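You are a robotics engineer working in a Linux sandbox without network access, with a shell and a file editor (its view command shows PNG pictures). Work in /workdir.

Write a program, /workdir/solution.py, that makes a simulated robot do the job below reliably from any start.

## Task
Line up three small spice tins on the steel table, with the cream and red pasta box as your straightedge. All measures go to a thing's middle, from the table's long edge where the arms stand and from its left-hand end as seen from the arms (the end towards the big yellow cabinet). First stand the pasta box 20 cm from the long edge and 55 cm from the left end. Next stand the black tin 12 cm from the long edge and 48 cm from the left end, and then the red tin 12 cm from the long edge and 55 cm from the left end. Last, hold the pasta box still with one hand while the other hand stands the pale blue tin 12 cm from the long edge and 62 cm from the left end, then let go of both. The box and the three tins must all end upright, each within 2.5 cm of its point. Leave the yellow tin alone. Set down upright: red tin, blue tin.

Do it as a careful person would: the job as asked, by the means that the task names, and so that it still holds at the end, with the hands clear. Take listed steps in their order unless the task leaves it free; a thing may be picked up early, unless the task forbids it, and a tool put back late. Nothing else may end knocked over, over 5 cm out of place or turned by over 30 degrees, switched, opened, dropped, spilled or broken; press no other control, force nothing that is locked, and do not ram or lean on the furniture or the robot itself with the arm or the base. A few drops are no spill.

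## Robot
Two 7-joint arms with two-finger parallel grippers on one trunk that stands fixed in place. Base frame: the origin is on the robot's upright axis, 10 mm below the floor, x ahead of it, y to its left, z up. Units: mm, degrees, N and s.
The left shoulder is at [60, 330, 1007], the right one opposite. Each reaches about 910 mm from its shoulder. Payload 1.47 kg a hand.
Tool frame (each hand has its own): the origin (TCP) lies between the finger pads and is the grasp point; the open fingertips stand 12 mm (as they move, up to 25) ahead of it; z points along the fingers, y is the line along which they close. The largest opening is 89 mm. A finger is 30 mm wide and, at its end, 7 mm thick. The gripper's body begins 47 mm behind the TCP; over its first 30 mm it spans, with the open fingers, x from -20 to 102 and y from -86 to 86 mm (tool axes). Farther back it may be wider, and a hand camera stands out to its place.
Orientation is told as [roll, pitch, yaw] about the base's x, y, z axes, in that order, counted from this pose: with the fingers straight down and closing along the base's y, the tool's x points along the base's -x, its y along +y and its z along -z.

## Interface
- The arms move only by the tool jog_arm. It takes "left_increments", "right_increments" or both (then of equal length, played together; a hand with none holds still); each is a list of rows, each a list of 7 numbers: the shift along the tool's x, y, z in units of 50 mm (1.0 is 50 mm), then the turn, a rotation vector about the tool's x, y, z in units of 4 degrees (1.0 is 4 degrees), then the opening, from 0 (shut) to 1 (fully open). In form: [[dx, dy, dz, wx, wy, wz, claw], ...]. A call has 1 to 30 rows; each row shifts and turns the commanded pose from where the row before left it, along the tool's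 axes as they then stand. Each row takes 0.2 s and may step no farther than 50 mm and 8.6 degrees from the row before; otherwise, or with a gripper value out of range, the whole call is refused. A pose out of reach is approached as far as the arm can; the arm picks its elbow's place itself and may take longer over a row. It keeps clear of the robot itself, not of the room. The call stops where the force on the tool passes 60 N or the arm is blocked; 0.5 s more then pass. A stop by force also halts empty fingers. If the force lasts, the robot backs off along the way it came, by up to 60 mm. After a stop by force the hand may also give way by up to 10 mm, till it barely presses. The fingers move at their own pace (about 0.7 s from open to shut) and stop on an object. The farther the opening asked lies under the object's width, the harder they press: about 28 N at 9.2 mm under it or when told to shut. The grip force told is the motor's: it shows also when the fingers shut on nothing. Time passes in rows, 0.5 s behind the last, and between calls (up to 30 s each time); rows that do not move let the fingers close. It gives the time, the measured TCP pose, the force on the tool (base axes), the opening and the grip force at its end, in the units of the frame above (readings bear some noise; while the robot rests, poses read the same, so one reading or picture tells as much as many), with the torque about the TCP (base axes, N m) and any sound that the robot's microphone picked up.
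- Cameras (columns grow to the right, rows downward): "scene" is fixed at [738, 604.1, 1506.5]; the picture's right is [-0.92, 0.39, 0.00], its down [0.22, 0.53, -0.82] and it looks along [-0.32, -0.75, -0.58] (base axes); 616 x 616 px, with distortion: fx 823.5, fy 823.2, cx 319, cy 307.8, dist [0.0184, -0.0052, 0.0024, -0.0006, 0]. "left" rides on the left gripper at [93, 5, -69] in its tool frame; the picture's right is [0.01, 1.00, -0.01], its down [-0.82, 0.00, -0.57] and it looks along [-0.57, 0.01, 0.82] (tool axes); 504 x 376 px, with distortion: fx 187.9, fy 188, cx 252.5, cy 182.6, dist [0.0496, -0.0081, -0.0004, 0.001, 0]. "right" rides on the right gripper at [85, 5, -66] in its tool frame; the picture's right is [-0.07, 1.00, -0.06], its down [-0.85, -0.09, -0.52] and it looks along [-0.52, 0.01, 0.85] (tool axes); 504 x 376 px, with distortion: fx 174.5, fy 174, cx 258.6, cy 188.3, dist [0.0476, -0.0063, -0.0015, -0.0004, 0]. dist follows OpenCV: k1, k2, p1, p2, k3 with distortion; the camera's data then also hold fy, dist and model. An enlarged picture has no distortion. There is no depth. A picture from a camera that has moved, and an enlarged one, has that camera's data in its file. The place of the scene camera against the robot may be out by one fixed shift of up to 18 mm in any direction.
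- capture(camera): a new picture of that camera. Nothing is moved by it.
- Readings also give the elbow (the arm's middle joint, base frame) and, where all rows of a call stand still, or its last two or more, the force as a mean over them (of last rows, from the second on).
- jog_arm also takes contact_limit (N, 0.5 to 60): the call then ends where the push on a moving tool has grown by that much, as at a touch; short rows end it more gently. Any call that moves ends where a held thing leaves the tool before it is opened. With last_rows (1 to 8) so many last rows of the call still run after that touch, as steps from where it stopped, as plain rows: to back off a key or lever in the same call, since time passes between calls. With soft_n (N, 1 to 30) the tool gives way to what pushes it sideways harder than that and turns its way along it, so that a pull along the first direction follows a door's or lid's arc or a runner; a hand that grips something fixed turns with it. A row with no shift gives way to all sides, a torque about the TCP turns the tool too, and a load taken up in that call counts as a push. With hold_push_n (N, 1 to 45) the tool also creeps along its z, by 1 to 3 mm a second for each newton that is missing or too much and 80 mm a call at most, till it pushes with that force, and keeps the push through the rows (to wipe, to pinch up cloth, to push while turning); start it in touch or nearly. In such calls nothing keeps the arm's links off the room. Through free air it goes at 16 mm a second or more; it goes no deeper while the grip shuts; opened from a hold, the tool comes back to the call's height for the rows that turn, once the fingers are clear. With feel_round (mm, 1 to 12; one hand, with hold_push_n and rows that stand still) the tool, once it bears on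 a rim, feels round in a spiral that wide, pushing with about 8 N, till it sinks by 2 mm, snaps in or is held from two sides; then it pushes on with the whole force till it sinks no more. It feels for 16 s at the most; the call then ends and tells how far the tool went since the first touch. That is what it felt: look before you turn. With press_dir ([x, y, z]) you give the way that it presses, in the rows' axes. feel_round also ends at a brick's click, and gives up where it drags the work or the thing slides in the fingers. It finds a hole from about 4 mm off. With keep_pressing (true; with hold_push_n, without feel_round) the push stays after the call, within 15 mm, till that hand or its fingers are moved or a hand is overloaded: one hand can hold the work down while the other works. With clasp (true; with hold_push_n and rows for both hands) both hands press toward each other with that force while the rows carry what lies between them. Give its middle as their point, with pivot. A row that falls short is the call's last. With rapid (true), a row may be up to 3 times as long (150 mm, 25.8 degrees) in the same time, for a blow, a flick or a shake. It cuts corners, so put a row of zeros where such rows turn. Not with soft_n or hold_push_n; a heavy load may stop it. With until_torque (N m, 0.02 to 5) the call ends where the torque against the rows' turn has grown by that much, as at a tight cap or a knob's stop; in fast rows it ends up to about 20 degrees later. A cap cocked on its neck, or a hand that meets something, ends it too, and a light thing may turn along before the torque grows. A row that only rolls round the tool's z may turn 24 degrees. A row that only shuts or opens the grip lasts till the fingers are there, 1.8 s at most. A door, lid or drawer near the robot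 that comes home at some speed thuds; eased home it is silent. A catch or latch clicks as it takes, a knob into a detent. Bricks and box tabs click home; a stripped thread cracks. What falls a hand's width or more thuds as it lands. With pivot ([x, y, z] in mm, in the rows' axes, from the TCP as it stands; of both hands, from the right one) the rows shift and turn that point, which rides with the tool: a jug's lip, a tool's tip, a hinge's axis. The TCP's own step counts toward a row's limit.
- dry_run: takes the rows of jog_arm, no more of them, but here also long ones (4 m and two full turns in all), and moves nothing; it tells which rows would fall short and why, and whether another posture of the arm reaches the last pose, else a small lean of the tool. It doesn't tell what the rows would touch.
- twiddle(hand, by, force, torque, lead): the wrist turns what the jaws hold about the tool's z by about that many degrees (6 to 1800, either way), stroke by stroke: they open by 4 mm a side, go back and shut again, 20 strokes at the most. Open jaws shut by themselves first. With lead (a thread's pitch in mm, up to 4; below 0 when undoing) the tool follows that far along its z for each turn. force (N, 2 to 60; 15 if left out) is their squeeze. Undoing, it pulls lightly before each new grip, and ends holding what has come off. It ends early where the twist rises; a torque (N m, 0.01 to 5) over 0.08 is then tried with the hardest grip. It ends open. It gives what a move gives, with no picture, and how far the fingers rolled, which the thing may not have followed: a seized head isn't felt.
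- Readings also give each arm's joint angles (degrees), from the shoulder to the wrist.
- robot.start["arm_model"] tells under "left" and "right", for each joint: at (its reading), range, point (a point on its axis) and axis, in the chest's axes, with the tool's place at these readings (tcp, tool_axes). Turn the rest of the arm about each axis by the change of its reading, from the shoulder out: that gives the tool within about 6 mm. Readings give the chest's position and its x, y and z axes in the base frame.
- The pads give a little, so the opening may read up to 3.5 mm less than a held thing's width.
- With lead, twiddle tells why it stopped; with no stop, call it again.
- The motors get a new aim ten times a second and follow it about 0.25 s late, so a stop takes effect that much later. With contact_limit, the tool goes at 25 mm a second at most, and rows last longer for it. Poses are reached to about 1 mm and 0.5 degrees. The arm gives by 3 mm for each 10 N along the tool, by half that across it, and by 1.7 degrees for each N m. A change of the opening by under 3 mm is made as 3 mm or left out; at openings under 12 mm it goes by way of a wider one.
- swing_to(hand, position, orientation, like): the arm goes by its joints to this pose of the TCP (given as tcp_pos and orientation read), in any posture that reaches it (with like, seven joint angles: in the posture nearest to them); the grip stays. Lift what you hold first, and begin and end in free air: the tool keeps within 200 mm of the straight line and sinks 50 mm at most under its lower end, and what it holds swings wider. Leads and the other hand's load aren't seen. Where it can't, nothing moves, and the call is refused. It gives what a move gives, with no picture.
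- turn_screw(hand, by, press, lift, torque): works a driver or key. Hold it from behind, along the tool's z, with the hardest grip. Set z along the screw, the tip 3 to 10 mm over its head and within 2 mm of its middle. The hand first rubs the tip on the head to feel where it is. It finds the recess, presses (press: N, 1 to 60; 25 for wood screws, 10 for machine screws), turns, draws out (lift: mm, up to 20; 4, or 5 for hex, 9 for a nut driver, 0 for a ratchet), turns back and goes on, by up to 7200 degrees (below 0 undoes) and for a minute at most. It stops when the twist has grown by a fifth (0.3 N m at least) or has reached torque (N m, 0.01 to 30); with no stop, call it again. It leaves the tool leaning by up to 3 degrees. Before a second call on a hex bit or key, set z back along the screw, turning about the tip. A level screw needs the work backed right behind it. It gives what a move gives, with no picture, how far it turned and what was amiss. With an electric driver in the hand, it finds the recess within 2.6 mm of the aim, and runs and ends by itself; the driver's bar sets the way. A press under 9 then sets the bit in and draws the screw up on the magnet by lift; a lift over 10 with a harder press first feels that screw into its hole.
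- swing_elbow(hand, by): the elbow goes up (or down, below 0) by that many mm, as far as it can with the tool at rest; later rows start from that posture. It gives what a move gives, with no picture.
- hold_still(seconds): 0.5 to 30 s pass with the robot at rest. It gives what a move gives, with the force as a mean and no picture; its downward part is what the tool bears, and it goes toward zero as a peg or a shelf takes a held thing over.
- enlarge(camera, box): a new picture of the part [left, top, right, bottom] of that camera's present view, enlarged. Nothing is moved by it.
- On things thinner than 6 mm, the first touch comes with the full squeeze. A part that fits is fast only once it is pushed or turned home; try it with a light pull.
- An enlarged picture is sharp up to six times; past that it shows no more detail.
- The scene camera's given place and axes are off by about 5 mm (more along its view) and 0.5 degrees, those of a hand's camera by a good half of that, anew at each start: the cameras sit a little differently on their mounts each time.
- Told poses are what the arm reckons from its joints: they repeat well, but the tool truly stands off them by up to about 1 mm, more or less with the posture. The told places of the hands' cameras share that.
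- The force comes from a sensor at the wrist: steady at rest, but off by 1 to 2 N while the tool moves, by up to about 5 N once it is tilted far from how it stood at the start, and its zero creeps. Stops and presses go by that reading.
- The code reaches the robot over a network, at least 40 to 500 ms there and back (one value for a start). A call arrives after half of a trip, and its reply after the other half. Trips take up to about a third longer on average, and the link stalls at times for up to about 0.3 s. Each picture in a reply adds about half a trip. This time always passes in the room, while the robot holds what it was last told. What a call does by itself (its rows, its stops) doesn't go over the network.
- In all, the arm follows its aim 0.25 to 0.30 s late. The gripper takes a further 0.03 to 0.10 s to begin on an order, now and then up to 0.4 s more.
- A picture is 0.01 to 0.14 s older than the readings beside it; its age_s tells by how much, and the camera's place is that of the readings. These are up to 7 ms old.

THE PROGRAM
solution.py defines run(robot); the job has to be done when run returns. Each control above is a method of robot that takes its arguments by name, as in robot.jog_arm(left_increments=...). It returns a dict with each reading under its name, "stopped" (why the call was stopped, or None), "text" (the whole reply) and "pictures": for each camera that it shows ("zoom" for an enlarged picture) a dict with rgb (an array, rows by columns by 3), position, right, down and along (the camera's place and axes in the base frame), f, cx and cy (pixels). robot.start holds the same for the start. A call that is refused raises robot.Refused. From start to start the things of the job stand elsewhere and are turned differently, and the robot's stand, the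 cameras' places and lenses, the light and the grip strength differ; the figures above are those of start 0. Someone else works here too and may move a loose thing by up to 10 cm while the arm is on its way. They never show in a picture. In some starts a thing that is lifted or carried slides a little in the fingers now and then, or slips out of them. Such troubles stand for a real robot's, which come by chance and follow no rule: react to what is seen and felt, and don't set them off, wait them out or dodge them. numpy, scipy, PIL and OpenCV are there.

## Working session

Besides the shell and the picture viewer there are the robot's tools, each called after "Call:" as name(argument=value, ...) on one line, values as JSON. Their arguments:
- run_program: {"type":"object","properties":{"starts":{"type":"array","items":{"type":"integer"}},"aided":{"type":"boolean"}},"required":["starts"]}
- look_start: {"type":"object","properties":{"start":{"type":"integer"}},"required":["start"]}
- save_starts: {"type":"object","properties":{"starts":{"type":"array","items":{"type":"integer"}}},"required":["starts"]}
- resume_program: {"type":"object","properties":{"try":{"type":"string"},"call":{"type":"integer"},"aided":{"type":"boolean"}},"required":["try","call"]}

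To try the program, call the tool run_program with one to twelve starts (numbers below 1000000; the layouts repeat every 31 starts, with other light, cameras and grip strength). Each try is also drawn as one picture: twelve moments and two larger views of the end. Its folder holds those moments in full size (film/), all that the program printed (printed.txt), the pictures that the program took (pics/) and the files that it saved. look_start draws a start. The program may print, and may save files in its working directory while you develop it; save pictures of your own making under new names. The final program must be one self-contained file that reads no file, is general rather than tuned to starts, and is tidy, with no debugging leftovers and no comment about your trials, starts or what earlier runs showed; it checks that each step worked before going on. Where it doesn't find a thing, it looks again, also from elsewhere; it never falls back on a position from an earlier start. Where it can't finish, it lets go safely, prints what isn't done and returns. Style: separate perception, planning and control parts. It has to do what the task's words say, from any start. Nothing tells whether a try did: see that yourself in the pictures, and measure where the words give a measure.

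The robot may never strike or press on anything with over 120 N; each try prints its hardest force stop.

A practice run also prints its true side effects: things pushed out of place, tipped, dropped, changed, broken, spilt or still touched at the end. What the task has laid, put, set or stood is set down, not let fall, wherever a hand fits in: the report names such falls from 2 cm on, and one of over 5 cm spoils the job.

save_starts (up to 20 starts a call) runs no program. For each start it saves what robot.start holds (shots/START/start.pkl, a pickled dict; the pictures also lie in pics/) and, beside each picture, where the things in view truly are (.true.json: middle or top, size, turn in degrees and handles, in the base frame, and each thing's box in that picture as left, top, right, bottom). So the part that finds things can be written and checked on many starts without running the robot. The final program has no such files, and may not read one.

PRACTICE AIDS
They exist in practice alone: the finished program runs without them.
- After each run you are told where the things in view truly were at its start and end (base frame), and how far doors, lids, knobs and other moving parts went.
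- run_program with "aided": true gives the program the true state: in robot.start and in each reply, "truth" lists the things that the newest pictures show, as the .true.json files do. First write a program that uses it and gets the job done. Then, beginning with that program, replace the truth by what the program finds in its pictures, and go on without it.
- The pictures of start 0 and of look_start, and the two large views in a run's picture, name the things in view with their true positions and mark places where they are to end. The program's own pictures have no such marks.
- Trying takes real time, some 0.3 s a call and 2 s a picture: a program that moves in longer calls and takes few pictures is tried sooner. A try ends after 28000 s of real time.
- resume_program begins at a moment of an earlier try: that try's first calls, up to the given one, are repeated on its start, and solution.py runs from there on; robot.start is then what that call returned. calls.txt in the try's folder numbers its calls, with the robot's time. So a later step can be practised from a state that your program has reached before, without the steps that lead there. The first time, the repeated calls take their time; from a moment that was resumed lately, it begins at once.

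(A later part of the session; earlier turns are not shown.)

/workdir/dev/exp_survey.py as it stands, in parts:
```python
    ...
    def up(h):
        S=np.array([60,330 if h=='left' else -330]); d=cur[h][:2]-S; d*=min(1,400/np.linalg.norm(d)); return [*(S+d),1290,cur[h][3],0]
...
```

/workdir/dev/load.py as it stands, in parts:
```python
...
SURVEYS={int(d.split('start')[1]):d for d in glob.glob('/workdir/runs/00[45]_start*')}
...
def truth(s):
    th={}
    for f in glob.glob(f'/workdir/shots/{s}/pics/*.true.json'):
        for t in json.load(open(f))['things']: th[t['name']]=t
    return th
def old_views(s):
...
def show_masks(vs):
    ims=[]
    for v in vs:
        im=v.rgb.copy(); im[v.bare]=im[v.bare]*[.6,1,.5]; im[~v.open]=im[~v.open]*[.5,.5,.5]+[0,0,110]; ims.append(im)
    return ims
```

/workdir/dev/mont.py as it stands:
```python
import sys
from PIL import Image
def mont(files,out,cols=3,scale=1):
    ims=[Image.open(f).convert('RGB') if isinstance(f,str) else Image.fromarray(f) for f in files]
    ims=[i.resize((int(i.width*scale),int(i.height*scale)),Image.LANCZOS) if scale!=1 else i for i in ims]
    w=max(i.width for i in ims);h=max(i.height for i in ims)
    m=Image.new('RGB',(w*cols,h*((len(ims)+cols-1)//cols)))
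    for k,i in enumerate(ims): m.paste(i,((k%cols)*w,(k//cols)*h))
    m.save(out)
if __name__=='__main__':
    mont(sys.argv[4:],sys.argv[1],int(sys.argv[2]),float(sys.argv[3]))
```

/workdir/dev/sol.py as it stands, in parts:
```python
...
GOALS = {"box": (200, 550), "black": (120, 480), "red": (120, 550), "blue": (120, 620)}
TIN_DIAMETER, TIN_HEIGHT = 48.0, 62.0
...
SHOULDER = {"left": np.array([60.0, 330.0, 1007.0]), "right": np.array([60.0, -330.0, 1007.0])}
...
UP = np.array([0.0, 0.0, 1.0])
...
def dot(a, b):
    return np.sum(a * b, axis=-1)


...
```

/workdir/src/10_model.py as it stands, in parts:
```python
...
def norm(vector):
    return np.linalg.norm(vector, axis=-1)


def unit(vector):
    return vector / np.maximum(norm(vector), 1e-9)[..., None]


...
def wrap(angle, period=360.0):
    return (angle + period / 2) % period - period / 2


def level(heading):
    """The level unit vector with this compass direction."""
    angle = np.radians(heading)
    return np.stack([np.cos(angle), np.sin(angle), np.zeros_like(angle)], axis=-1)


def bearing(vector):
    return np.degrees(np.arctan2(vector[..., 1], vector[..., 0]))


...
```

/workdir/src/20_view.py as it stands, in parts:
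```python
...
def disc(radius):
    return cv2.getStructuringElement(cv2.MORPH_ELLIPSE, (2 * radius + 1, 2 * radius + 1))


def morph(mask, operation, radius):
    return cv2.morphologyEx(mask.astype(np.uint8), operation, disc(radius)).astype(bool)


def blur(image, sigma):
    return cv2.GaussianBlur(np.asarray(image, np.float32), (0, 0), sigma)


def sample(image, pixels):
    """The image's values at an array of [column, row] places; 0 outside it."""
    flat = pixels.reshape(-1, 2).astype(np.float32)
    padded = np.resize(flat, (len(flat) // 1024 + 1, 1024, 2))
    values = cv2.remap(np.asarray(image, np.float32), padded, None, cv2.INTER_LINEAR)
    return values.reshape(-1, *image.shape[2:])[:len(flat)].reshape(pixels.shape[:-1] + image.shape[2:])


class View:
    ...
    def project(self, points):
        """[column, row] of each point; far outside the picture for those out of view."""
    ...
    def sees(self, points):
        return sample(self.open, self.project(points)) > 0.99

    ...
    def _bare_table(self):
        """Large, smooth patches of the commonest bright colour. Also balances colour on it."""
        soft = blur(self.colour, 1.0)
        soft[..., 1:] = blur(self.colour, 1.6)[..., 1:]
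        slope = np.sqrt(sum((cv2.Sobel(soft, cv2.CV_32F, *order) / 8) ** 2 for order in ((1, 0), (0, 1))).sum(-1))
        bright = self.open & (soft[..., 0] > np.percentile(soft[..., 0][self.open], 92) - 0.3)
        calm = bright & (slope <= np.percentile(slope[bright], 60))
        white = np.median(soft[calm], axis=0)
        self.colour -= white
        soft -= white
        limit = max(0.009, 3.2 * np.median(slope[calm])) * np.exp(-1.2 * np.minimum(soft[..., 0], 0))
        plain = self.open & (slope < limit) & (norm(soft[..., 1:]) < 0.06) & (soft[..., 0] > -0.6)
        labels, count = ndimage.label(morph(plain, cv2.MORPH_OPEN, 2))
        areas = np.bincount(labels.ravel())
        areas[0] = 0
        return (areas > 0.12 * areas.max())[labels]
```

View /workdir/dev/v.png

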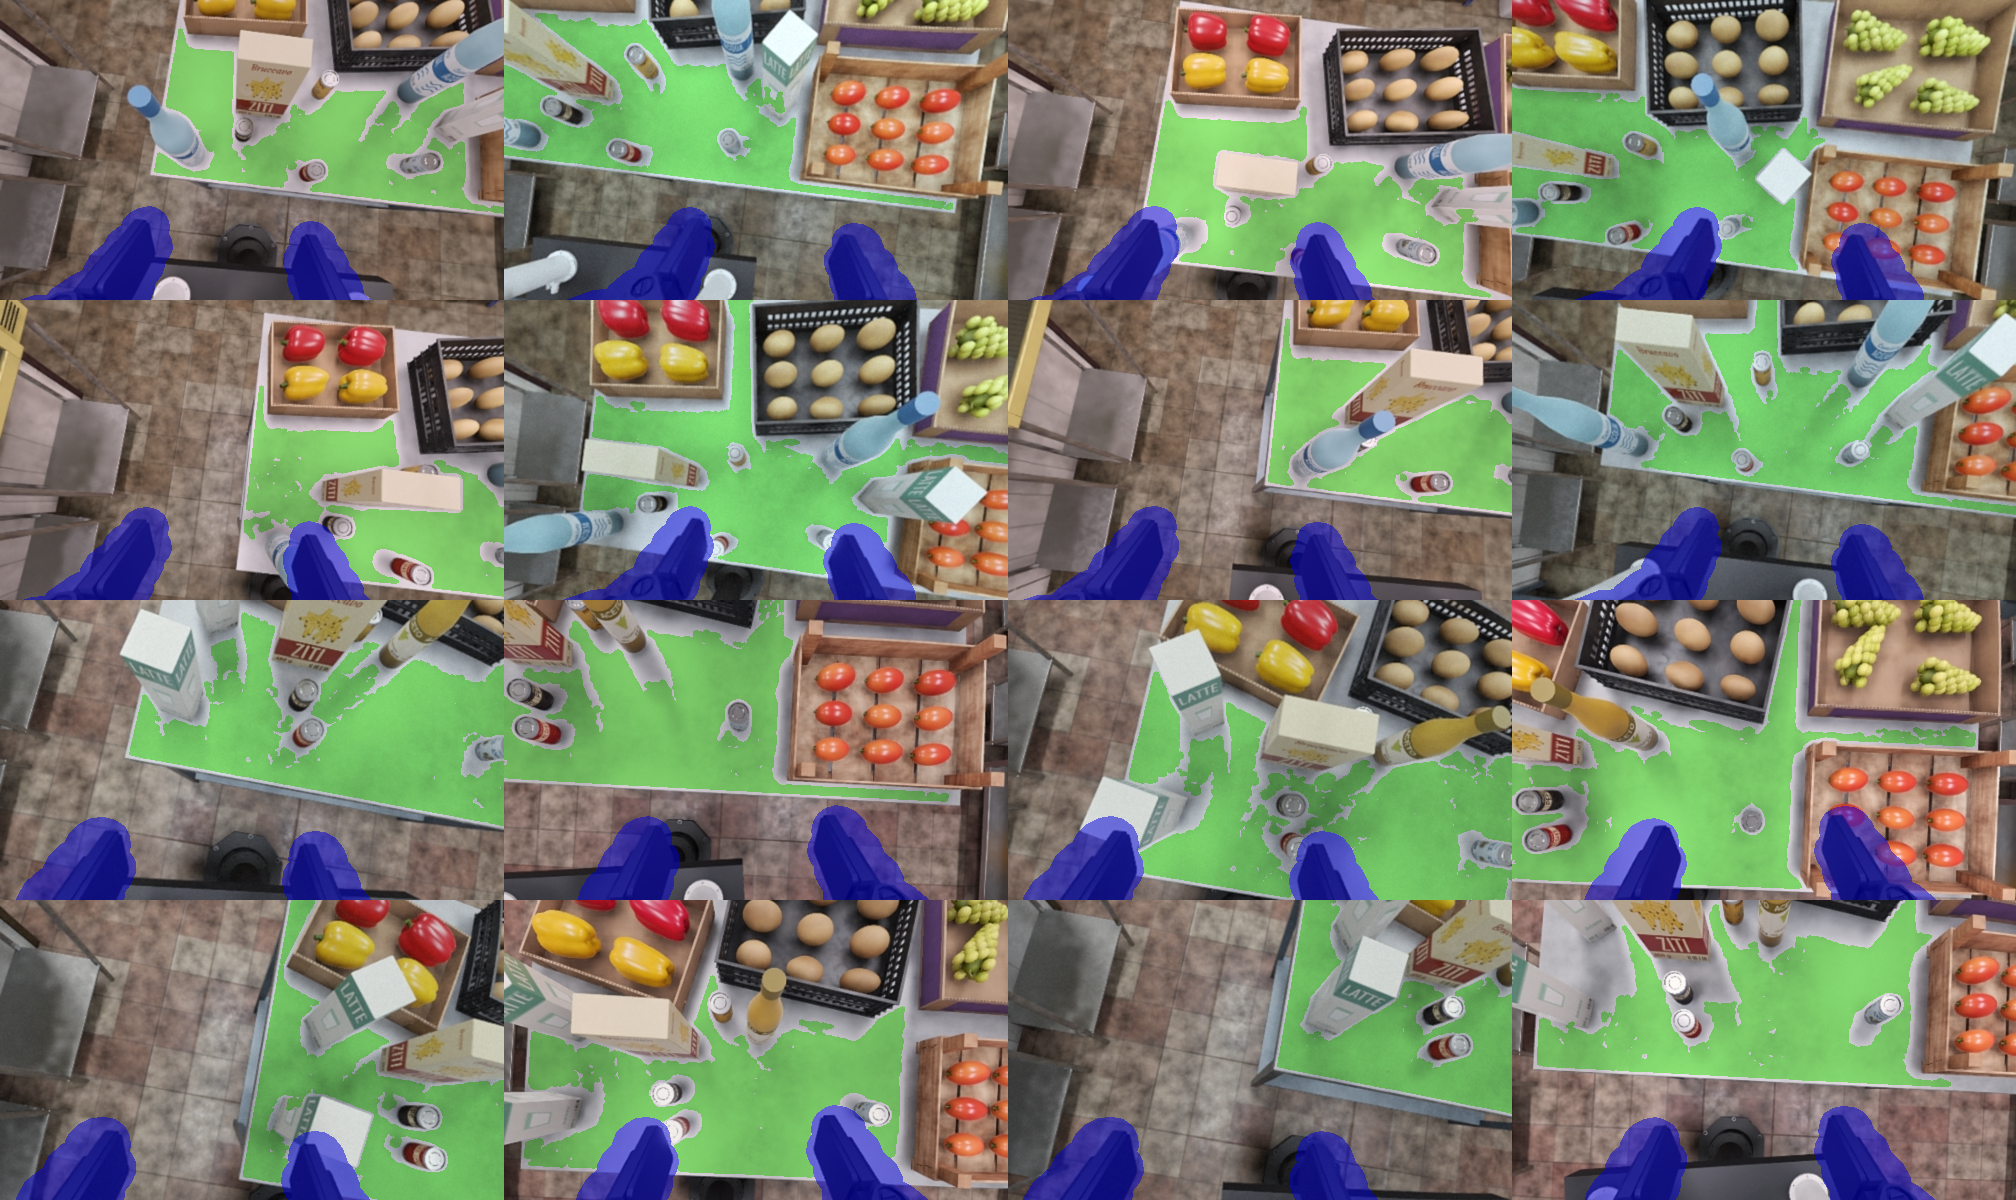

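```bash
cd /workdir && python3 - <<'E'
s=open('src/20_view.py').read()
old=s[s.index("        slope = np.sqrt(sum("):s.index("        bright = self.open")]
s=s.replace(old,"""        slope = np.zeros(soft.shape[:2], np.float32)
        for order in ((1, 0), (0, 1)):
            change = cv2.Sobel(soft, cv2.CV_32F, *order) / 8
            # A shadow's slope is the same over a wide patch, so its median there cancels it.
            coded = np.clip(change[..., 0], -0.025, 0.025) * 4000 + 128.5
            change[..., 0] -= (cv2.medianBlur(coded.astype(np.uint8), 11) - 128.0) / 4000
            slope = np.hypot(slope, norm(change))
""")
s=s.replace("limit = max(0.009, 3.2 * np.median(slope[calm])) * np.exp(-1.2 * np.minimum(soft[..., 0], 0))","limit = max(0.008, 3.4 * np.median(slope[calm])) * np.exp(-1.2 * np.minimum(soft[..., 0], 0))")
open('src/20_view.py','w').write(s)
E
cat > src/30_find.py <<'E'
@dataclass
class Table:
    """The table top: its near left corner, and the heading that leads away from the long edge."""
    corner: np.ndarray
    heading: float

    @property
    def top(self):
        return self.corner[2]

    def point(self, inward, along):
        return (self.corner + np.asarray(inward)[..., None] * level(self.heading)
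                + np.asarray(along)[..., None] * level(self.heading - 90))

    def measures(self, points):
        offset = points - self.corner
        return np.stack([offset @ level(self.heading), offset @ level(self.heading - 90)], axis=-1)


@dataclass
class Thing:
    """A tin or the box: the middle of its foot, and its size along its heading, across it and up."""
    name: str
    foot: np.ndarray
    size: np.ndarray
    heading: float = 0.0

    @property
    def round(self):
        return self.name != "box"

    @property
    def axes(self):
        return np.array([level(self.heading), level(self.heading + 90), UP])

    @property
    def middle(self):
        return self.foot + self.size[2] / 2 * UP

    def corners(self, grown=0.0):
        if self.round:
            ring = level(np.arange(0, 360, 20.0))[:, :2]
        else:
            ring = np.array([[1, 1], [-1, 1], [-1, -1], [1, -1]])
        signs = np.array([[*place, up] for up in (-1, 1) for place in ring])
        return self.middle + signs * (self.size / 2 + grown) @ self.axes

    def distance(self, points):
        """How far each point lies outside it (below 0 inside)."""
        local = (points - self.middle) @ self.axes.T
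        if self.round:
            beyond = [np.hypot(local[..., 0], local[..., 1]) - self.size[0] / 2]
        else:
            beyond = [np.abs(local[..., k]) - self.size[k] / 2 for k in (0, 1)]
        beyond.append(np.abs(local[..., 2]) - self.size[2] / 2)
        return np.sqrt(sum(np.maximum(b, 0) ** 2 for b in beyond)) + np.minimum(np.maximum.reduce(beyond), 0)


def fit_edges(views, model, values, feature, reaches, slack):
    """Fit a model's edges to the pictures.

    model(values) gives points on the edges and each edge's outward direction;
    feature(view, values) gives an image that falls off outwards across them, and which points count.
    reaches are the search widths in mm of the rounds; slack is how far each value may well move.
    Returns the values and the share of the points in view that lie on an edge.
    """
    first = np.array(values, float)
    values, share = first, 0.0
    for reach in reaches:
        points, outward = model(values)
        found, tried = [], 0
        for view in views:
            image, counts = feature(view, values)
            pixels = view.project(points)
            along = view.project(points + np.cross(UP, outward)) - pixels
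            normal = unit(along[:, ::-1] * [1, -1])
            normal *= np.sign(dot(normal, view.project(points + outward) - pixels))[:, None]
            scale = view.focal[0] / np.maximum((points - view.origin) @ view.axes[2], 50)
            steps = np.linspace(-1, 1, 41) * np.maximum(reach * scale, 2.0)[:, None]
            line = pixels[:, None] + steps[..., None] * normal[:, None]
            seen = counts & (sample(view.open, line).min(axis=1) > 0.99)
            fall = sample(image, line - normal[:, None]) - sample(image, line + normal[:, None])
            index = np.flatnonzero(seen & (fall.max(axis=1) > 0.05))
            found.append((view, index, line[index, fall.argmax(axis=1)[index]], normal[index] / scale[index, None]))
            tried += seen.sum()

        def misses(trial):
            places = model(trial)[0]
            return np.concatenate([dot(view.project(places[index]) - edge, normal) for view, index, edge, normal in found])

        values = optimize.least_squares(lambda trial: np.append(misses(trial), (trial - first) / slack), values,
                                        loss="cauchy", f_scale=max(2.0, reach / 4), x_scale=slack, max_nfev=30).x
        share = (np.abs(misses(values)) < 4).sum() / max(tried, 20)
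    return values, share


def find_table(views):
    """The table top from where the bare patches end towards the robot and towards the left."""
    rims = []
    for view in views:
        filled = ndimage.binary_fill_holes(view.bare)
        dark = morph(view.open & (view.colour[..., 0] < -0.35), cv2.MORPH_DILATE, 4)
        rows, columns = np.nonzero(morph(filled, cv2.MORPH_GRADIENT, 1) & ~filled & dark)
        if len(rows):
            rims.append((view, view.rays(np.column_stack([columns, rows])), filled))

    def rim_points(top, outward):
        found = []
        for view, rays, filled in rims:
            points = view.origin + rays * ((top - view.origin[2]) / rays[:, 2:])
            found.append(points[sample(filled, view.project(points - 15 * outward)) > 0.5])
        return np.concatenate(found)

    def best_line(points, outward):
        counts = ndimage.gaussian_filter1d(np.histogram(points @ outward, 1000, (-1000, 1000))[0] * 1.0, 2)
        return counts.max(), (2 * counts.argmax() - 999) * outward

    best = (0, None)
    for top in np.arange(-220, 0, 10) + SHOULDER["left"][2]:
        near, left = rim_points(top, level(180)), rim_points(top, level(90))
        for heading in np.arange(-25, 25.1, 0.5):
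            (near_count, near_shift), (left_count, left_shift) = (best_line(near, level(heading + 180)),
                                                                  best_line(left, level(heading + 90)))
            if near_count * left_count > best[0]:
                best = (near_count * left_count, [*(near_shift + left_shift)[:2], top, heading])
    if best[1] is None:
        return None

    def edges(values):
        table = Table(values[:3], values[3])
        long, end = np.arange(15, 900, 12.0), np.arange(15, 400, 8.0)
        return (np.vstack([table.point(0 * long, long), table.point(end, 0 * end)]),
                level(values[3] + np.append(0 * long + 180, 0 * end + 90)))

    def lightness(view, _):
        return np.maximum(blur(view.colour[..., 0], 0.6), -0.55), True

    values, share = fit_edges(views, edges, best[1], lightness, (14, 7, 5), np.array([20, 20, 20, 2.0]))
    return Table(values[:3], values[3]) if share > 0.4 else None


def table_grid(table, cell):
    """Points that cover the work area of the table top."""
    return table.point(*np.meshgrid(np.arange(-20, 500, cell), np.arange(-20, 1060, cell), indexing="ij"))


def lid_likeness(view, grid, cell):
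    """For each point of a level grid: how well a lid's rim and inner ring show round it, and how much is in view."""
    pixels = view.project(grid)
    seen = ndimage.binary_erosion(sample(view.open, pixels) > 0.99, iterations=2).astype(np.float32)
    flat = blur(sample(view.colour, pixels), 0.7)
    slope = np.gradient(flat, axis=0) + 1j * np.gradient(flat, axis=1)
    direction = (slope ** 2).sum(-1) / ((np.abs(slope) ** 2).sum(-1) + 0.02 ** 2) * seen
    span = np.arange(-int(30 / cell), int(30 / cell) + 1) * cell
    offset = span[:, None] + 1j * span
    part = np.abs(offset) / (TIN_DIAMETER / 2)
    rings = np.exp(-0.5 * ((part - 0.97) / 0.08) ** 2) + np.exp(-0.5 * ((part - 0.55) / 0.08) ** 2)
    rings /= rings.sum()
    likeness = signal.fftconvolve(direction, rings * np.exp(-2j * np.angle(offset)), "same").real
    return likeness, signal.fftconvolve(seen, rings, "same")


def find_lid(views, near, reach, cell=2.0):
    """The likeliest lid's middle within reach of a point and at its height, with its likeness."""
    span = np.arange(-reach - 32, reach + 32.1, cell)
    grid = near + np.stack(np.broadcast_arrays(span[:, None], span, 0.0), axis=-1)
    likeness, seen = np.sum([lid_likeness(view, grid, cell) for view in views], axis=0)
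    likeness = np.where(norm(grid - near) <= reach, likeness / np.maximum(seen, 0.8), -1)
    return grid.reshape(-1, 3)[likeness.argmax()], likeness.max()


def wall_colours(views, foot):
    """The usual colour of a tin's wall in each view that looks at it from the side."""
    colours = []
    for view in views:
        sight = unit(view.origin - foot)
        around = level(bearing(sight) + np.linspace(-50, 50, 15)) * TIN_DIAMETER / 2
        points = (foot + around + np.linspace(0.12, 0.8, 10)[:, None, None] * TIN_HEIGHT * UP).reshape(-1, 3)
        if sight[2] < 0.94 and view.sees(points).all():
            colours.append(np.median(sample(view.colour, view.project(points)), axis=0))
    return np.reshape(colours, (-1, 3))


def lid_candidates(views, table):
    cell = 2.0
    grid = table_grid(table, cell) + TIN_HEIGHT * UP
    likeness, seen = np.moveaxis([lid_likeness(view, grid, cell) for view in views], 1, 0)
    likeness = np.array([blur(cv2.dilate(one, disc(1)), 0.8) for one in likeness])
    likeness = likeness.sum(axis=0) / (seen.sum(axis=0) + 1)
    peaks = (likeness == ndimage.maximum_filter(likeness, int(TIN_DIAMETER / cell))) & (likeness > 0.15)
    order = np.argsort(-likeness[peaks])
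    return grid[peaks][order] - TIN_HEIGHT * UP, likeness[peaks][order]


E
cat >> dev/load.py <<'E'
NAMES={'pasta box':'box','pepper tin':'black','chilli powder tin':'red','aniseed tin':'blue'}
E
python3 - <<'E'
import sys; sys.path.insert(0,'dev')
from load import *
for s in sorted(SURVEYS):
    vs=old_views(s); t0=time.time(); tb=find_table(vs); th=truth(s); e=th['sorting table edge']
    print(s,'table',tb.measures(np.array(e['top'])),round(tb.top-e['top'][2],1),round(tb.heading+90-e['yaw'],1),round(time.time()-t0,1))
    for p,l in list(zip(*lid_candidates(vs,tb)))[:6]:
        n=[(NAMES[k],p[:2]-th[k]['centre'][:2]) for k in NAMES if norm(p[:2]-th[k]['centre'][:2])<25]
        c=wall_colours(vs,p)
        print('    %.2f'%l,*(n[0] if n else tb.measures(p).round()),len(c),(100*np.median(c,0)).round() if len(c) else '')
E
```

```text
0 table [128.2 700.4] -9.7 -0.1 0.5
    0.43 316.0 470.0 7 [-62.  17.  61.]
    0.41 red [-1.5 -1.8] 5 [-103.   59.   51.]
    0.40 blue [ 1.2 -4. ] 3 [-37.  -3.  -1.]
    0.38 black [-0.1  3.1] 3 [-128.   12.   23.]
    0.36 200.0 1038.0 3 [-45.  26.  42.]
    0.36 280.0 1038.0 3 [-64.  28.  47.]
2 table [126.4 701. ] -6.5 -0.1 0.5
    0.45 116.0 1042.0 2 [-76.  27.  53.]
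    0.45 320.0 474.0 7 [-54.  16.  52.]
    0.41 black [2.2 2.1] 3 [-117.   10.   13.]
    0.40 200.0 1042.0 3 [-56.  22.  34.]
    0.40 blue [ 2.8 -3.9] 5 [-29.  -4.  -5.]
    0.39 red [ 2.8 -2. ] 4 [-91.  51.  40.]
4 table [131.8 703.2] -0.9 -0.2 0.5
    0.44 red [-2.4  1. ] 3 [-106.   48.   45.]
    0.42 412.0 472.0 6 [-52.  16.  54.]
    0.41 blue [-1.   1.2] 5 [-38.  -3.  -3.]
    0.35 black [0.4 2.1] 5 [-96.   7.  17.]
    0.33 114.0 1038.0 3 [-65.  26.  42.]
    0.33 478.0 702.0 5 [-126.    3.    0.]
6 table [126.5 704.5] 3.8 -0.3 0.5
    0.45 red [3.6 1.8] 2 [-97.  52.  32.]
    0.44 blue [2.4 1.2] 5 [-48.  -3.  -2.]
    0.43 350.0 510.0 6 [-65.  21.  50.]
    0.41 black [ 2.5 -0.3] 4 [-105.   11.   14.]
    0.37 276.0 1040.0 3 [-81.  54.  59.]
    0.35 196.0 1036.0 3 [-66.  32.  38.]
7 table [127.8 701.4] -4.2 0.1 0.5
    0.46 116.0 1040.0 2 [-66.  25.  43.]
    0.45 red [1.3 0.4] 4 [-108.   62.   40.]
    0.44 black [ 1.8 -0.5] 7 [-134.    9.   17.]
    0.42 blue [ 1.9 -3.7] 4 [-45.  -3.  -2.]
    0.40 324.0 472.0 8 [-58.  16.  48.]
    0.39 198.0 1042.0 3 [-51.  23.  36.]
9 table [133.3 694.4] 1.4 -0.2 0.5
    0.45 black [-3.  -1.5] 2 [-107.    9.   19.]
    0.43 308.0 466.0 7 [-55.  17.  56.]
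    0.43 red [-3.3 -4.4] 5 [-83.  44.  41.]
    0.39 464.0 606.0 5 [-74.  18.  40.]
    0.37 116.0 1024.0 2 [-51.  27.  37.]
    0.35 blue [-4.5 -1.7] 5 [-35.  -3.  -1.]
12 table [125.  695.9] 1.3 0.1 0.5
    0.48 black [ 1.9 -2.2] 4 [-131.    8.   16.]
    0.47 348.0 428.0 7 [-62.  16.  59.]
    0.47 red [ 1.3 -5.5] 5 [-119.   69.   53.]
    0.43 blue [ 4.  -1.2] 5 [-41.  -4.  -4.]
    0.43 116.0 1028.0 3 [-67.  32.  51.]
    0.34 474.0 726.0 5 [-121.    3.    1.]
13 table [130.1 703.6] -5.7 0.2 0.5
    0.44 red [0.6 3.6] 6 [-94.  44.  36.]
    0.42 114.0 1032.0 4 [-61.  28.  45.]
    0.39 blue [-0.6  2.9] 5 [-41.  -4.  -2.]
    0.39 462.0 586.0 8 [-102.    4.    7.]
    0.35 black [2.7 3.6] 6 [-122.    9.   18.]
    0.35 318.0 472.0 7 [-61.  18.  54.]
14 table [128.5 702.8] -1.4 -0.6 0.5
    0.46 red [-0.   4.2] 2 [-110.   46.   43.]
    0.46 blue [0.8 2.6] 5 [-51.  -3.  -0.]
    0.46 black [0.2 4.5] 2 [-142.   10.   22.]
    0.45 116.0 1036.0 2 [-75.  33.  46.]
    0.44 350.0 440.0 7 [-66.  19.  61.]
    0.41 200.0 1038.0 3 [-67.  41.  47.]
16 table [128.5 701.7] -6.6 -0.1 0.5
    0.47 black [0.9 0.9] 6 [-133.    7.   11.]
    0.46 red [-0.2 -0.3] 7 [-109.   61.   39.]
    0.41 blue [ 1.1 -0.1] 3 [-31.  -5.  -4.]
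    0.40 116.0 1032.0 3 [-68.  30.  37.]
    0.38 280.0 1034.0 4 [-64.  31.  37.]
    0.34 198.0 1034.0 3 [-65.  32.  39.]
17 table [128.2 699.2] -2.2 -0.2 0.5
    0.45 red [ 2.3 -0.9] 6 [-99.  62.  42.]
    0.44 black [ 3.1 -0.1] 4 [-117.    8.    8.]
    0.42 348.0 424.0 7 [-56.  18.  56.]
    0.41 blue [ 0.7 -2.1] 5 [-35.  -5.  -7.]
    0.39 116.0 1028.0 3 [-60.  25.  35.]
    0.36 464.0 582.0 7 [-78.   3.  -2.]
18 table [130.6 701.3] 0.1 -0.4 0.5
    0.40 392.0 468.0 8 [-44.  17.  46.]
    0.40 blue [-1.   2.5] 4 [-28.  -3.  -3.]
    0.40 440.0 614.0 6 [-90.  11.  19.]
    0.40 red [3.  3.4] 5 [-72.  43.  30.]
    0.39 198.0 1038.0 4 [-44.  19.  38.]
    0.38 114.0 1036.0 3 [-59.  22.  43.]
19 table [129.1 697. ] 0.6 0.5 0.5
    0.44 red [-1.   1.4] 3 [-98.  45.  35.]
    0.42 black [-2.4  1. ] 5 [-114.    6.   16.]
    0.40 116.0 1024.0 4 [-57.  27.  37.]
    0.39 blue [-0.5  2.2] 5 [-35.  -4.  -2.]
    0.38 348.0 426.0 8 [-52.  18.  53.]
    0.36 278.0 1030.0 4 [-70.  54.  62.]
```

```bash
cd /workdir && python3 - <<'E'
import sys; sys.path.insert(0,'dev')
from load import *
np.set_printoptions(precision=0)
for s in sorted(SURVEYS):
    vs=old_views(s); th=truth(s); b=th['pasta box']
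    B=Thing('box',np.array([*b['centre'][:2],b['foot_top_z'][0]]),np.array(b['size']),b['yaw'])
    top=[];side=[];band=[]
    for v in vs:
        P=B.foot+B.size[2]*UP+np.linspace(-40,40,9)[:,None]*B.axes[0]
        if v.sees(P).all(): top.append(np.median(sample(v.colour,v.project(P)),0))
        for k in(0,1):
            for sg in(-1,1):
                n=sg*B.axes[k]; c=B.foot+n*B.size[k]/2
                if unit(v.origin-c)@n>.25:
                    for hs,L in(([.75,.8,.95],side),([.08,.12,.2,.28],band)):
                        P=(c+np.array(hs)[:,None,None]*B.size[2]*UP+np.linspace(-.45,.45,15)[:,None]*B.axes[1-k]*B.size[1-k]).reshape(-1,3)
                        if v.sees(P).all(): L.append(np.median(sample(v.colour,v.project(P)),0))
    print(s,*[f'{np.min(L,0)*100}{np.median(L,0)*100}{np.max(L,0)*100} |' for L in(top,side)],np.median(band,0)*100)
E
```

```text
0 [10.  3. 14.][12.  3. 15.][13.  4. 15.] | [-38.   6.  23.][-26.   8.  26.][-21.   9.  27.] | [-70.  22.  29.]
2 [ 4.  5. 12.][ 6.  5. 13.][ 7.  5. 14.] | [-38.   8.  17.][-29.   8.  20.][-24.  12.  22.] | [-56.  24.  20.]
4 [ 0.  3. 13.][ 8.  4. 14.][ 9.  4. 14.] | [-35.   7.  22.][-26.   8.  24.][-23.   8.  26.] | [-54.  17.  26.]
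6 [-2. -0.  0.][14.  2. 13.][16.  3. 14.] | [-28.   8.  23.][-22.   8.  25.][-21.   9.  30.] | [-58.  21.  28.]
7 [14.  3. 15.][14.  4. 15.][20.  4. 15.] | [-27.   6.  23.][-25.   8.  24.][-12.  10.  25.] | [-60.  25.  29.]
9 [7. 3. 8.][8. 3. 9.][13.  4.  9.] | [-29.   6.  15.][-20.   6.  18.][-14.  11.  25.] | [-53.  20.  23.]
12 [ 5.  4. 11.][11.  4. 12.][14.  5. 14.] | [-29.   8.  18.][-26.   8.  21.][-21.  10.  24.] | [-55.  21.  23.]
13 [ 0.  3. 11.][ 1.  3. 11.][ 6.  4. 13.] | [-33.   5.  18.][-28.   5.  21.][-15.   6.  22.] | [-55.  22.  27.]
14 [ 5.  3. 14.][10.  4. 15.][14.  5. 16.] | [-38.   9.  24.][-31.  10.  27.][-23.  13.  31.] | [-67.  26.  29.]
16 [ 4.  3. 13.][ 6.  4. 13.][ 8.  5. 13.] | [-16.   6.  21.][-16.   6.  21.][-16.   6.  21.] | [-65.  38.  32.]
17 [ 5.  5. 13.][ 6.  5. 13.][ 8.  5. 13.] | [-35.   7.  17.][-27.   9.  22.][-23.  10.  24.] | [-60.  21.  21.]
18 [9. 0. 9.][12.  3. 11.][13.  3. 12.] | [-19.   5.  17.][-18.   6.  18.][-12.   7.  21.] | [-48.  17.  23.]
19 [ 4. -1.  9.][ 6.  4. 10.][ 9.  4. 11.] | [-32.   7.  18.][-27.   8.  20.][-18.  10.  21.] | [-55.  22.  22.]
```

```bash
cd /workdir && python3 - <<'E'
s=open('src/30_find.py').read()
s=s[:s.index("def wall_colours")]
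s+='''def tin_colour(views, foot):
    """Which tin stands on this foot, by its wall in the views that show it; None without a steel lid."""
    walls, lids = [], []
    for view in views:
        sight = unit(view.origin - foot)
        around = level(bearing(sight) + np.linspace(-50, 50, 15)) * TIN_DIAMETER / 2
        wall = (foot + around + np.linspace(0.12, 0.8, 10)[:, None, None] * TIN_HEIGHT * UP).reshape(-1, 3)
        lid = foot + TIN_HEIGHT * UP + level(np.arange(0, 360, 30.0)) * TIN_DIAMETER / 6
        for points, colours, shows in ((wall, walls, sight[2] < 0.95), (lid, lids, True)):
            if shows and view.sees(points).all():
                colours.append(np.median(sample(view.colour, view.project(points)), axis=0))
    if not walls or not lids:
        return None
    lid = np.median(lids, axis=0)
    if norm(lid[1:]) > 0.1 or lid[0] < -0.6:
        return None
    lightness, redness, yellowness = np.median(walls, axis=0)
    if redness > 0.25 and redness > 0.7 * yellowness:
        return "red"
    if lightness + 2 * yellowness < -0.45 and lightness < -0.68:
        return "black"
    if yellowness > 0.25:
        return "yellow"
    return "blue" if yellowness + redness < 0.08 and lightness > -0.68 else "unclear"


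def find_tins(views, table):
    """The standing tins by name, from the lids on which the views agree."""
    cell = 2.0
    grid = table_grid(table, cell) + TIN_HEIGHT * UP
    likeness, seen = np.moveaxis([lid_likeness(view, grid, cell) for view in views], 1, 0)
    likeness = sum(blur(cv2.dilate(one, disc(1)), 0.8) for one in likeness) / (seen.sum(axis=0) + 1)
    peaks = (likeness == ndimage.maximum_filter(likeness, int(TIN_DIAMETER / cell))) & (likeness > 0.24)
    tins = {}
    for lid in grid[peaks][np.argsort(-likeness[peaks])]:
        foot = lid - TIN_HEIGHT * UP
        name = tin_colour(views, foot)
        if name and name not in tins and all(norm(tin.foot - foot) > 0.9 * TIN_DIAMETER for tin in tins.values()):
            tins[name] = Thing(name, foot, np.array([TIN_DIAMETER, TIN_DIAMETER, TIN_HEIGHT]))
    tins.pop("unclear", None)
    return tins


def creaminess(view):
    """From 0 to 1: how much each pixel is like the box's bright cream top."""
    lightness, redness, yellowness = np.moveaxis(blur(view.colour, 0.7), -1, 0)
    return np.clip(np.minimum.reduce([(lightness + 0.2) / 0.2, yellowness / 0.1, (0.32 - yellowness) / 0.1,
                                      (0.18 - np.abs(redness)) / 0.08]), 0, 1)


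def cream_tops(views, table, height):
    """Box-sized cream rectangles at this height on which the views agree, each with how well they do."""
    cell = 3.0
    grid = table_grid(table, cell) + height * UP
    cream = seen = 0
    for view in views:
        pixels = view.project(grid)
        cream = cream + sample(view.open & (creaminess(view) > 0.5), pixels)
        seen = seen + sample(view.open, pixels)
    share = cream / np.maximum(seen, min(2, len(views)))
    labels, count = ndimage.label(morph(share > 0.55, cv2.MORPH_OPEN, 3))
    for label in range(1, count + 1):
        patch = labels == label
        centre, (length, width), heading = cv2.minAreaRect(grid[patch][:, :2].astype(np.float32))
        if length < width:
            length, width, heading = width, length, heading + 90
        if 100 < length < 160 and 38 < width < 72:
            yield (share[patch] ** 3).sum(), Thing("box", np.array([*centre, table.top]),
                                                  np.array([length + cell, width + cell, height]), heading)


def refine_box(views, box, size_slack):
    """The box with the edges of its top fitted to the views, and the share of them that fit."""
    def as_box(values):
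        return Thing("box", np.array([*values[:2], box.foot[2]]), values[3:], values[2])

    long, short = np.linspace(-0.9, 0.9, 14), np.linspace(-0.75, 0.75, 6)
    places = [[a, b, 1] for b in (-1, 1) for a in long] + [[a, b, 1] for a in (-1, 1) for b in short]
    outward = np.trunc(places) * [1, 1, 0]

    def edges(values):
        trial = as_box(values)
        return trial.middle + places * trial.size / 2 @ trial.axes, outward @ trial.axes

    values, share = fit_edges(views, edges, [*box.foot[:2], box.heading, *box.size], creaminess, (10, 5),
                              np.array([20, 20, 10] + [size_slack] * 3))
    return as_box(values), share


def has_red_band(views, box):
    red = []
    for side, outward in ((0, box.axes[0]), (0, -box.axes[0]), (1, box.axes[1]), (1, -box.axes[1])):
        row = np.linspace(-0.45, 0.45, 12)[:, None] * box.size[1 - side] * box.axes[1 - side]
        band = box.foot + outward * box.size[side] / 2 + row + np.linspace(0.1, 0.35, 8)[:, None, None] * box.size[2] * UP
        for view in views:
            if unit(view.origin - box.middle) @ outward > 0.3:
                red.extend(sample(view.colour[..., 1], view.project(band))[view.sees(band)] > 0.22)
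    return np.sum(red) >= 0.15 * len(red)


def find_box(views, table):
    """The standing pasta box: a cream top over sides with a red band."""
    tops = [top for height in range(160, 225, 8) for top in cream_tops(views, table, height)]
    for _, box in sorted(tops, key=lambda top: -top[0]):
        box, share = refine_box(views, box, 10)
        if share > 0.5 and has_red_band(views, box):
            return box
    return None


HEIGHT_CELL, TALLEST = 5.0, 330.0


def height_map(views, table, things):
    """How high anything but the given things may stand on each cell of the work area.

    A sight line that ends on bare table is free, and so is all above it.
    """
    grid = table_grid(table, HEIGHT_CELL)
    bare = [morph(view.bare, cv2.MORPH_DILATE, 1) for view in views]
    on_table = (table.measures(grid) > 8).all(axis=-1)
    sightings = sum(sample(mask, view.project(grid)) > 0.5 for view, mask in zip(views, bare))
    taken = on_table & (sightings < 2)
    for thing in things:
        taken &= thing.distance(grid) > 6
    core = morph(morph(taken & (sightings < 1), cv2.MORPH_CLOSE, 2), cv2.MORPH_OPEN, 2)
    taken = morph(taken, cv2.MORPH_OPEN, 3) & morph(core, cv2.MORPH_DILATE, 1)
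    levels = np.arange(0, TALLEST + 1, HEIGHT_CELL)
    columns = grid[taken][:, None] + levels[:, None] * UP
    lowest = []
    for view, mask in zip(views, bare):
        free = sample(mask, view.project(columns)) > 0.5
        lowest.append(np.where(free, levels, TALLEST).min(axis=1))
    heights = np.zeros(taken.shape)
    heights[taken] = np.min(lowest, axis=0)
    return ndimage.grey_opening(ndimage.grey_closing(heights, 3), 3)


'''
s=s.replace("""    feature(view, values) gives an image that falls off outwards across them, and which points count.""","""    feature(view) gives an image that falls off outwards across them.""")
s=s.replace("""        for view in views:
            image, counts = feature(view, values)
""","""        for view, image in zip(views, images):
""").replace("seen = counts & (sample(view.open, line).min(axis=1) > 0.99)","seen = sample(view.open, line).min(axis=1) > 0.99")
s=s.replace("    values, share = first, 0.0\n","    values, share = first, 0.0\n    images = [feature(view) for view in views]\n")
s=s.replace("""    def lightness(view, _):
        return np.maximum(blur(view.colour[..., 0], 0.6), -0.55), True""","""    def lightness(view):
        return np.maximum(blur(view.colour[..., 0], 0.6), -0.45)""")
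open('src/30_find.py','w').write(s)
E
cat >> dev/load.py <<'E'
def draw_map(tb,things,H,label=''):
    im=cv2.applyColorMap((H/330*255).astype('u1'),cv2.COLORMAP_TURBO)[...,::-1].copy(); im[H==0]=235
    k=2.2; im=cv2.resize(im,None,fx=k,fy=k,interpolation=0)
    for t in things:
        m=(tb.measures(t.corners())+22.5)/5*k
        cv2.fillConvexPoly(im,cv2.convexHull(m[:,::-1].astype('i4')),dict(box=(200,170,120),red=(200,0,0),black=(0,0,0),blue=(120,170,220),yellow=(220,190,0)).get(t.name,(255,0,255)))
    for g in GOALS.values(): cv2.drawMarker(im,(int((g[1]+22.5)/5*k),int((g[0]+22.5)/5*k)),(0,140,0),0,8)
    im=im[::-1].copy(); cv2.putText(im,str(label),(3,im.shape[0]-4),0,.5,(0,0,0),2); im[0]=0; im[:,0]=0; return im
E
python3 - <<'E'
import sys; sys.path.insert(0,'dev')
from load import *
ims=[];W={}
for s in sorted(SURVEYS):
    vs=old_views(s); t0=time.time(); tb=find_table(vs); th=truth(s); e=th['sorting table edge']
    T=find_tins(vs,tb); b=find_box(vs,tb); T['box']=b; H=height_map(vs,tb,T.values()); tr=th['pasta box']
    print(s,tb.measures(np.array(e['top'])),round(tb.top-e['top'][2],1),list(T),b.foot[:2]-tr['centre'][:2],b.size[:2]-tr['size'][:2],round(b.size[2]+tb.top-tr['foot_top_z'][1],1),round(wrap(b.heading-tr['yaw'],180),1),round(time.time()-t0,1))
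    ims.append(draw_map(tb,T.values(),H,s)); W[s]=(tb,T,H,{'left':vs[0].cam,'right':vs[1].cam})
mont(ims,'dev/v.png',3); pickle.dump(W,open('dev/worlds.pkl','wb'))
E
```

```text
0 [127.7 700. ] -10.4 ['yellow', 'red', 'blue', 'black', 'box'] [0.9 1.6] [0.7 0.4] 2.2 -0.2 1.4
2 [126.2 701. ] -7.0 ['yellow', 'black', 'blue', 'red', 'box'] [ 1.4 -1.3] [0.3 0.4] -5.1 -0.9 1.3
4 [131.5 703.2] -1.2 ['red', 'yellow', 'blue', 'black', 'box'] [0.4 4.9] [2.7 0.5] -5.3 0.0 1.3
6 [126.1 704.4] 3.5 ['red', 'blue', 'yellow', 'black', 'box'] [3.  2.5] [1.2 1.4] 2.6 -0.2 1.2
7 [127.1 701.9] 0.0 ['red', 'blue', 'black', 'yellow', 'box'] [ 2.6 -2.1] [2.3 2.2] -4.0 0.1 1.3
9 [133.2 694.2] 1.0 ['black', 'yellow', 'red', 'blue', 'box'] [-1.9 -4. ] [-0.6  0.8] -0.2 0.5 1.2
12 [124.8 695.8] 1.1 ['black', 'yellow', 'red', 'blue', 'box'] [ 1.5 -3.4] [-0.5  0.4] 1.5 0.2 1.3
13 [129.8 703.5] -6.3 ['red', 'blue', 'yellow', 'black', 'box'] [0.5 3.5] [ 0.9 -1.5] 2.7 0.4 1.2
14 [128.1 702.5] -1.7 ['blue', 'red', 'black', 'yellow', 'box'] [0.6 1.8] [0.2 0.5] -0.9 -0.6 1.2
16 [128.1 701.4] -6.7 ['black', 'red', 'blue', 'box'] [0.7 0.8] [ 0.9 -1. ] -8.1 0.7 1.2
17 [127.9 698.7] -2.1 ['red', 'black', 'yellow', 'blue', 'box'] [ 3.3 -2.5] [0.8 0.9] 0.4 -0.5 1.2
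18 [130.3 701.2] -0.1 ['yellow', 'blue', 'red', 'black', 'box'] [1.3 3.4] [2.6 2. ] -2.1 -0.1 1.3
19 [128.7 696.8] 0.4 ['red', 'black', 'blue', 'yellow', 'box'] [-1.3 -0.1] [-0.4 -0.3] -1.0 0.7 1.2
```

View /workdir/dev/v.png

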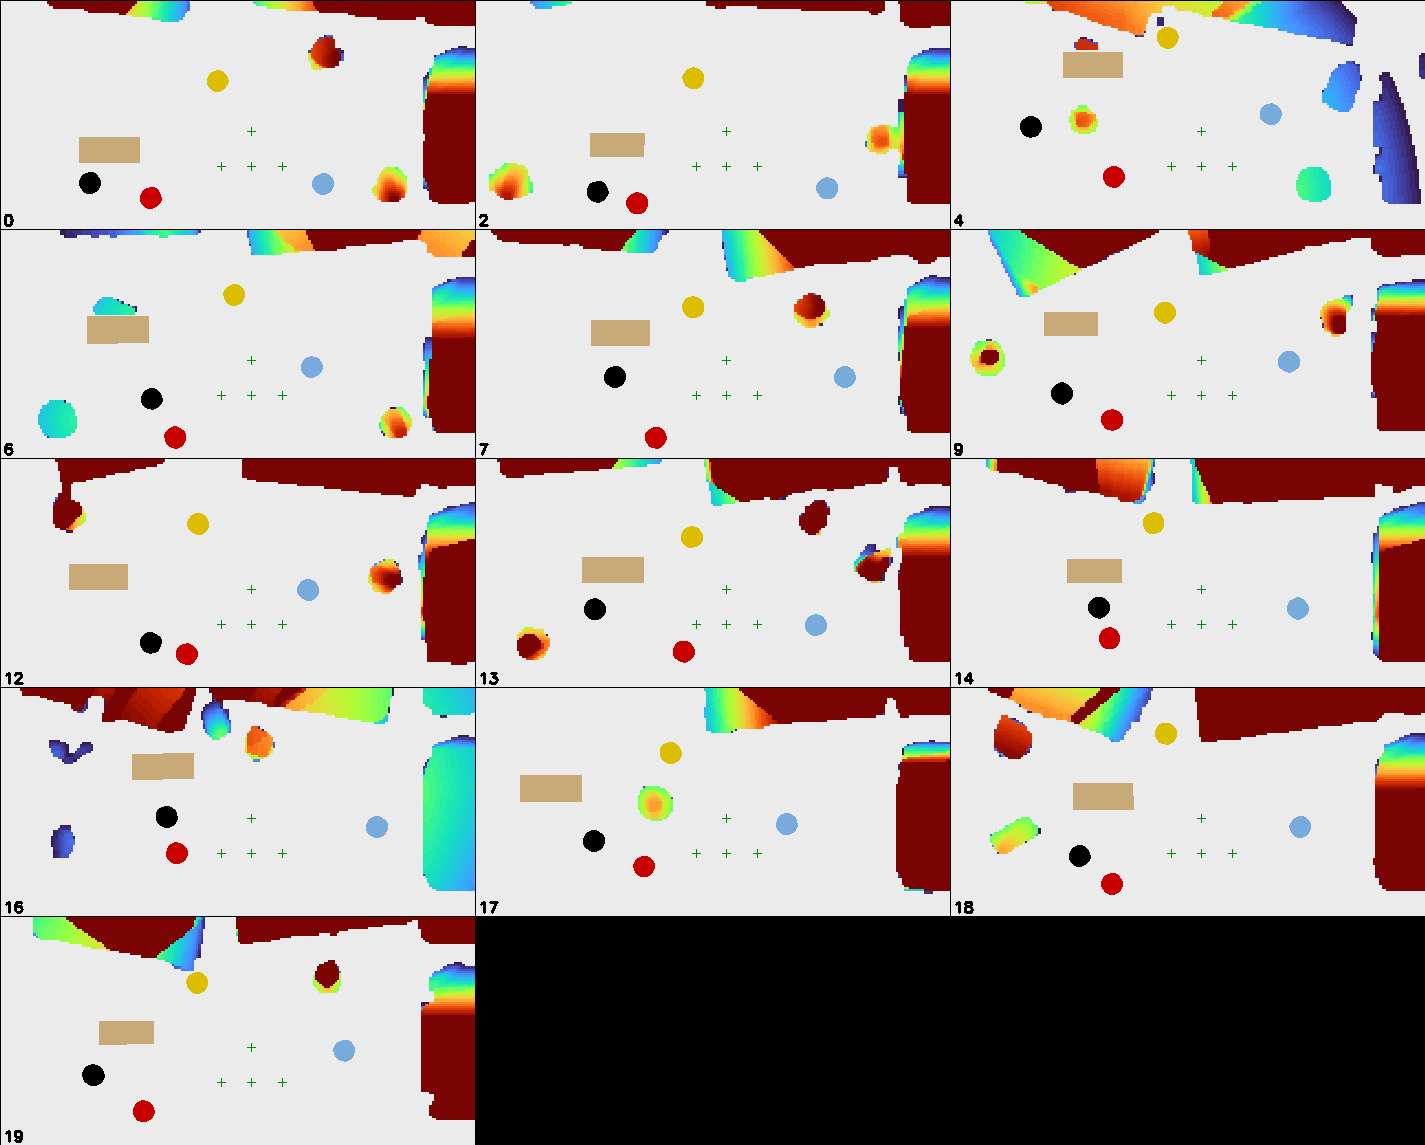

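```bash
cd /workdir && python3 - <<'E'
import sys; sys.path.insert(0,'dev')
from load import *
ims=[]
for s,pts in((4,[(556,-318,1080)]),(6,[(581,339,1080)]),(16,[(629,257,1000),(629,257,1080)])):
    for v in old_views(s):
        P=np.array([[*p[:2],z] for p in pts for z in np.arange(915,p[2],5)],float)
        if sample(v.bare,v.project(P)).max()>.5: ims+=show_masks([v])
print(len(ims)); mont(ims[:6],'dev/v.png',3)
E
```

```text
5
```

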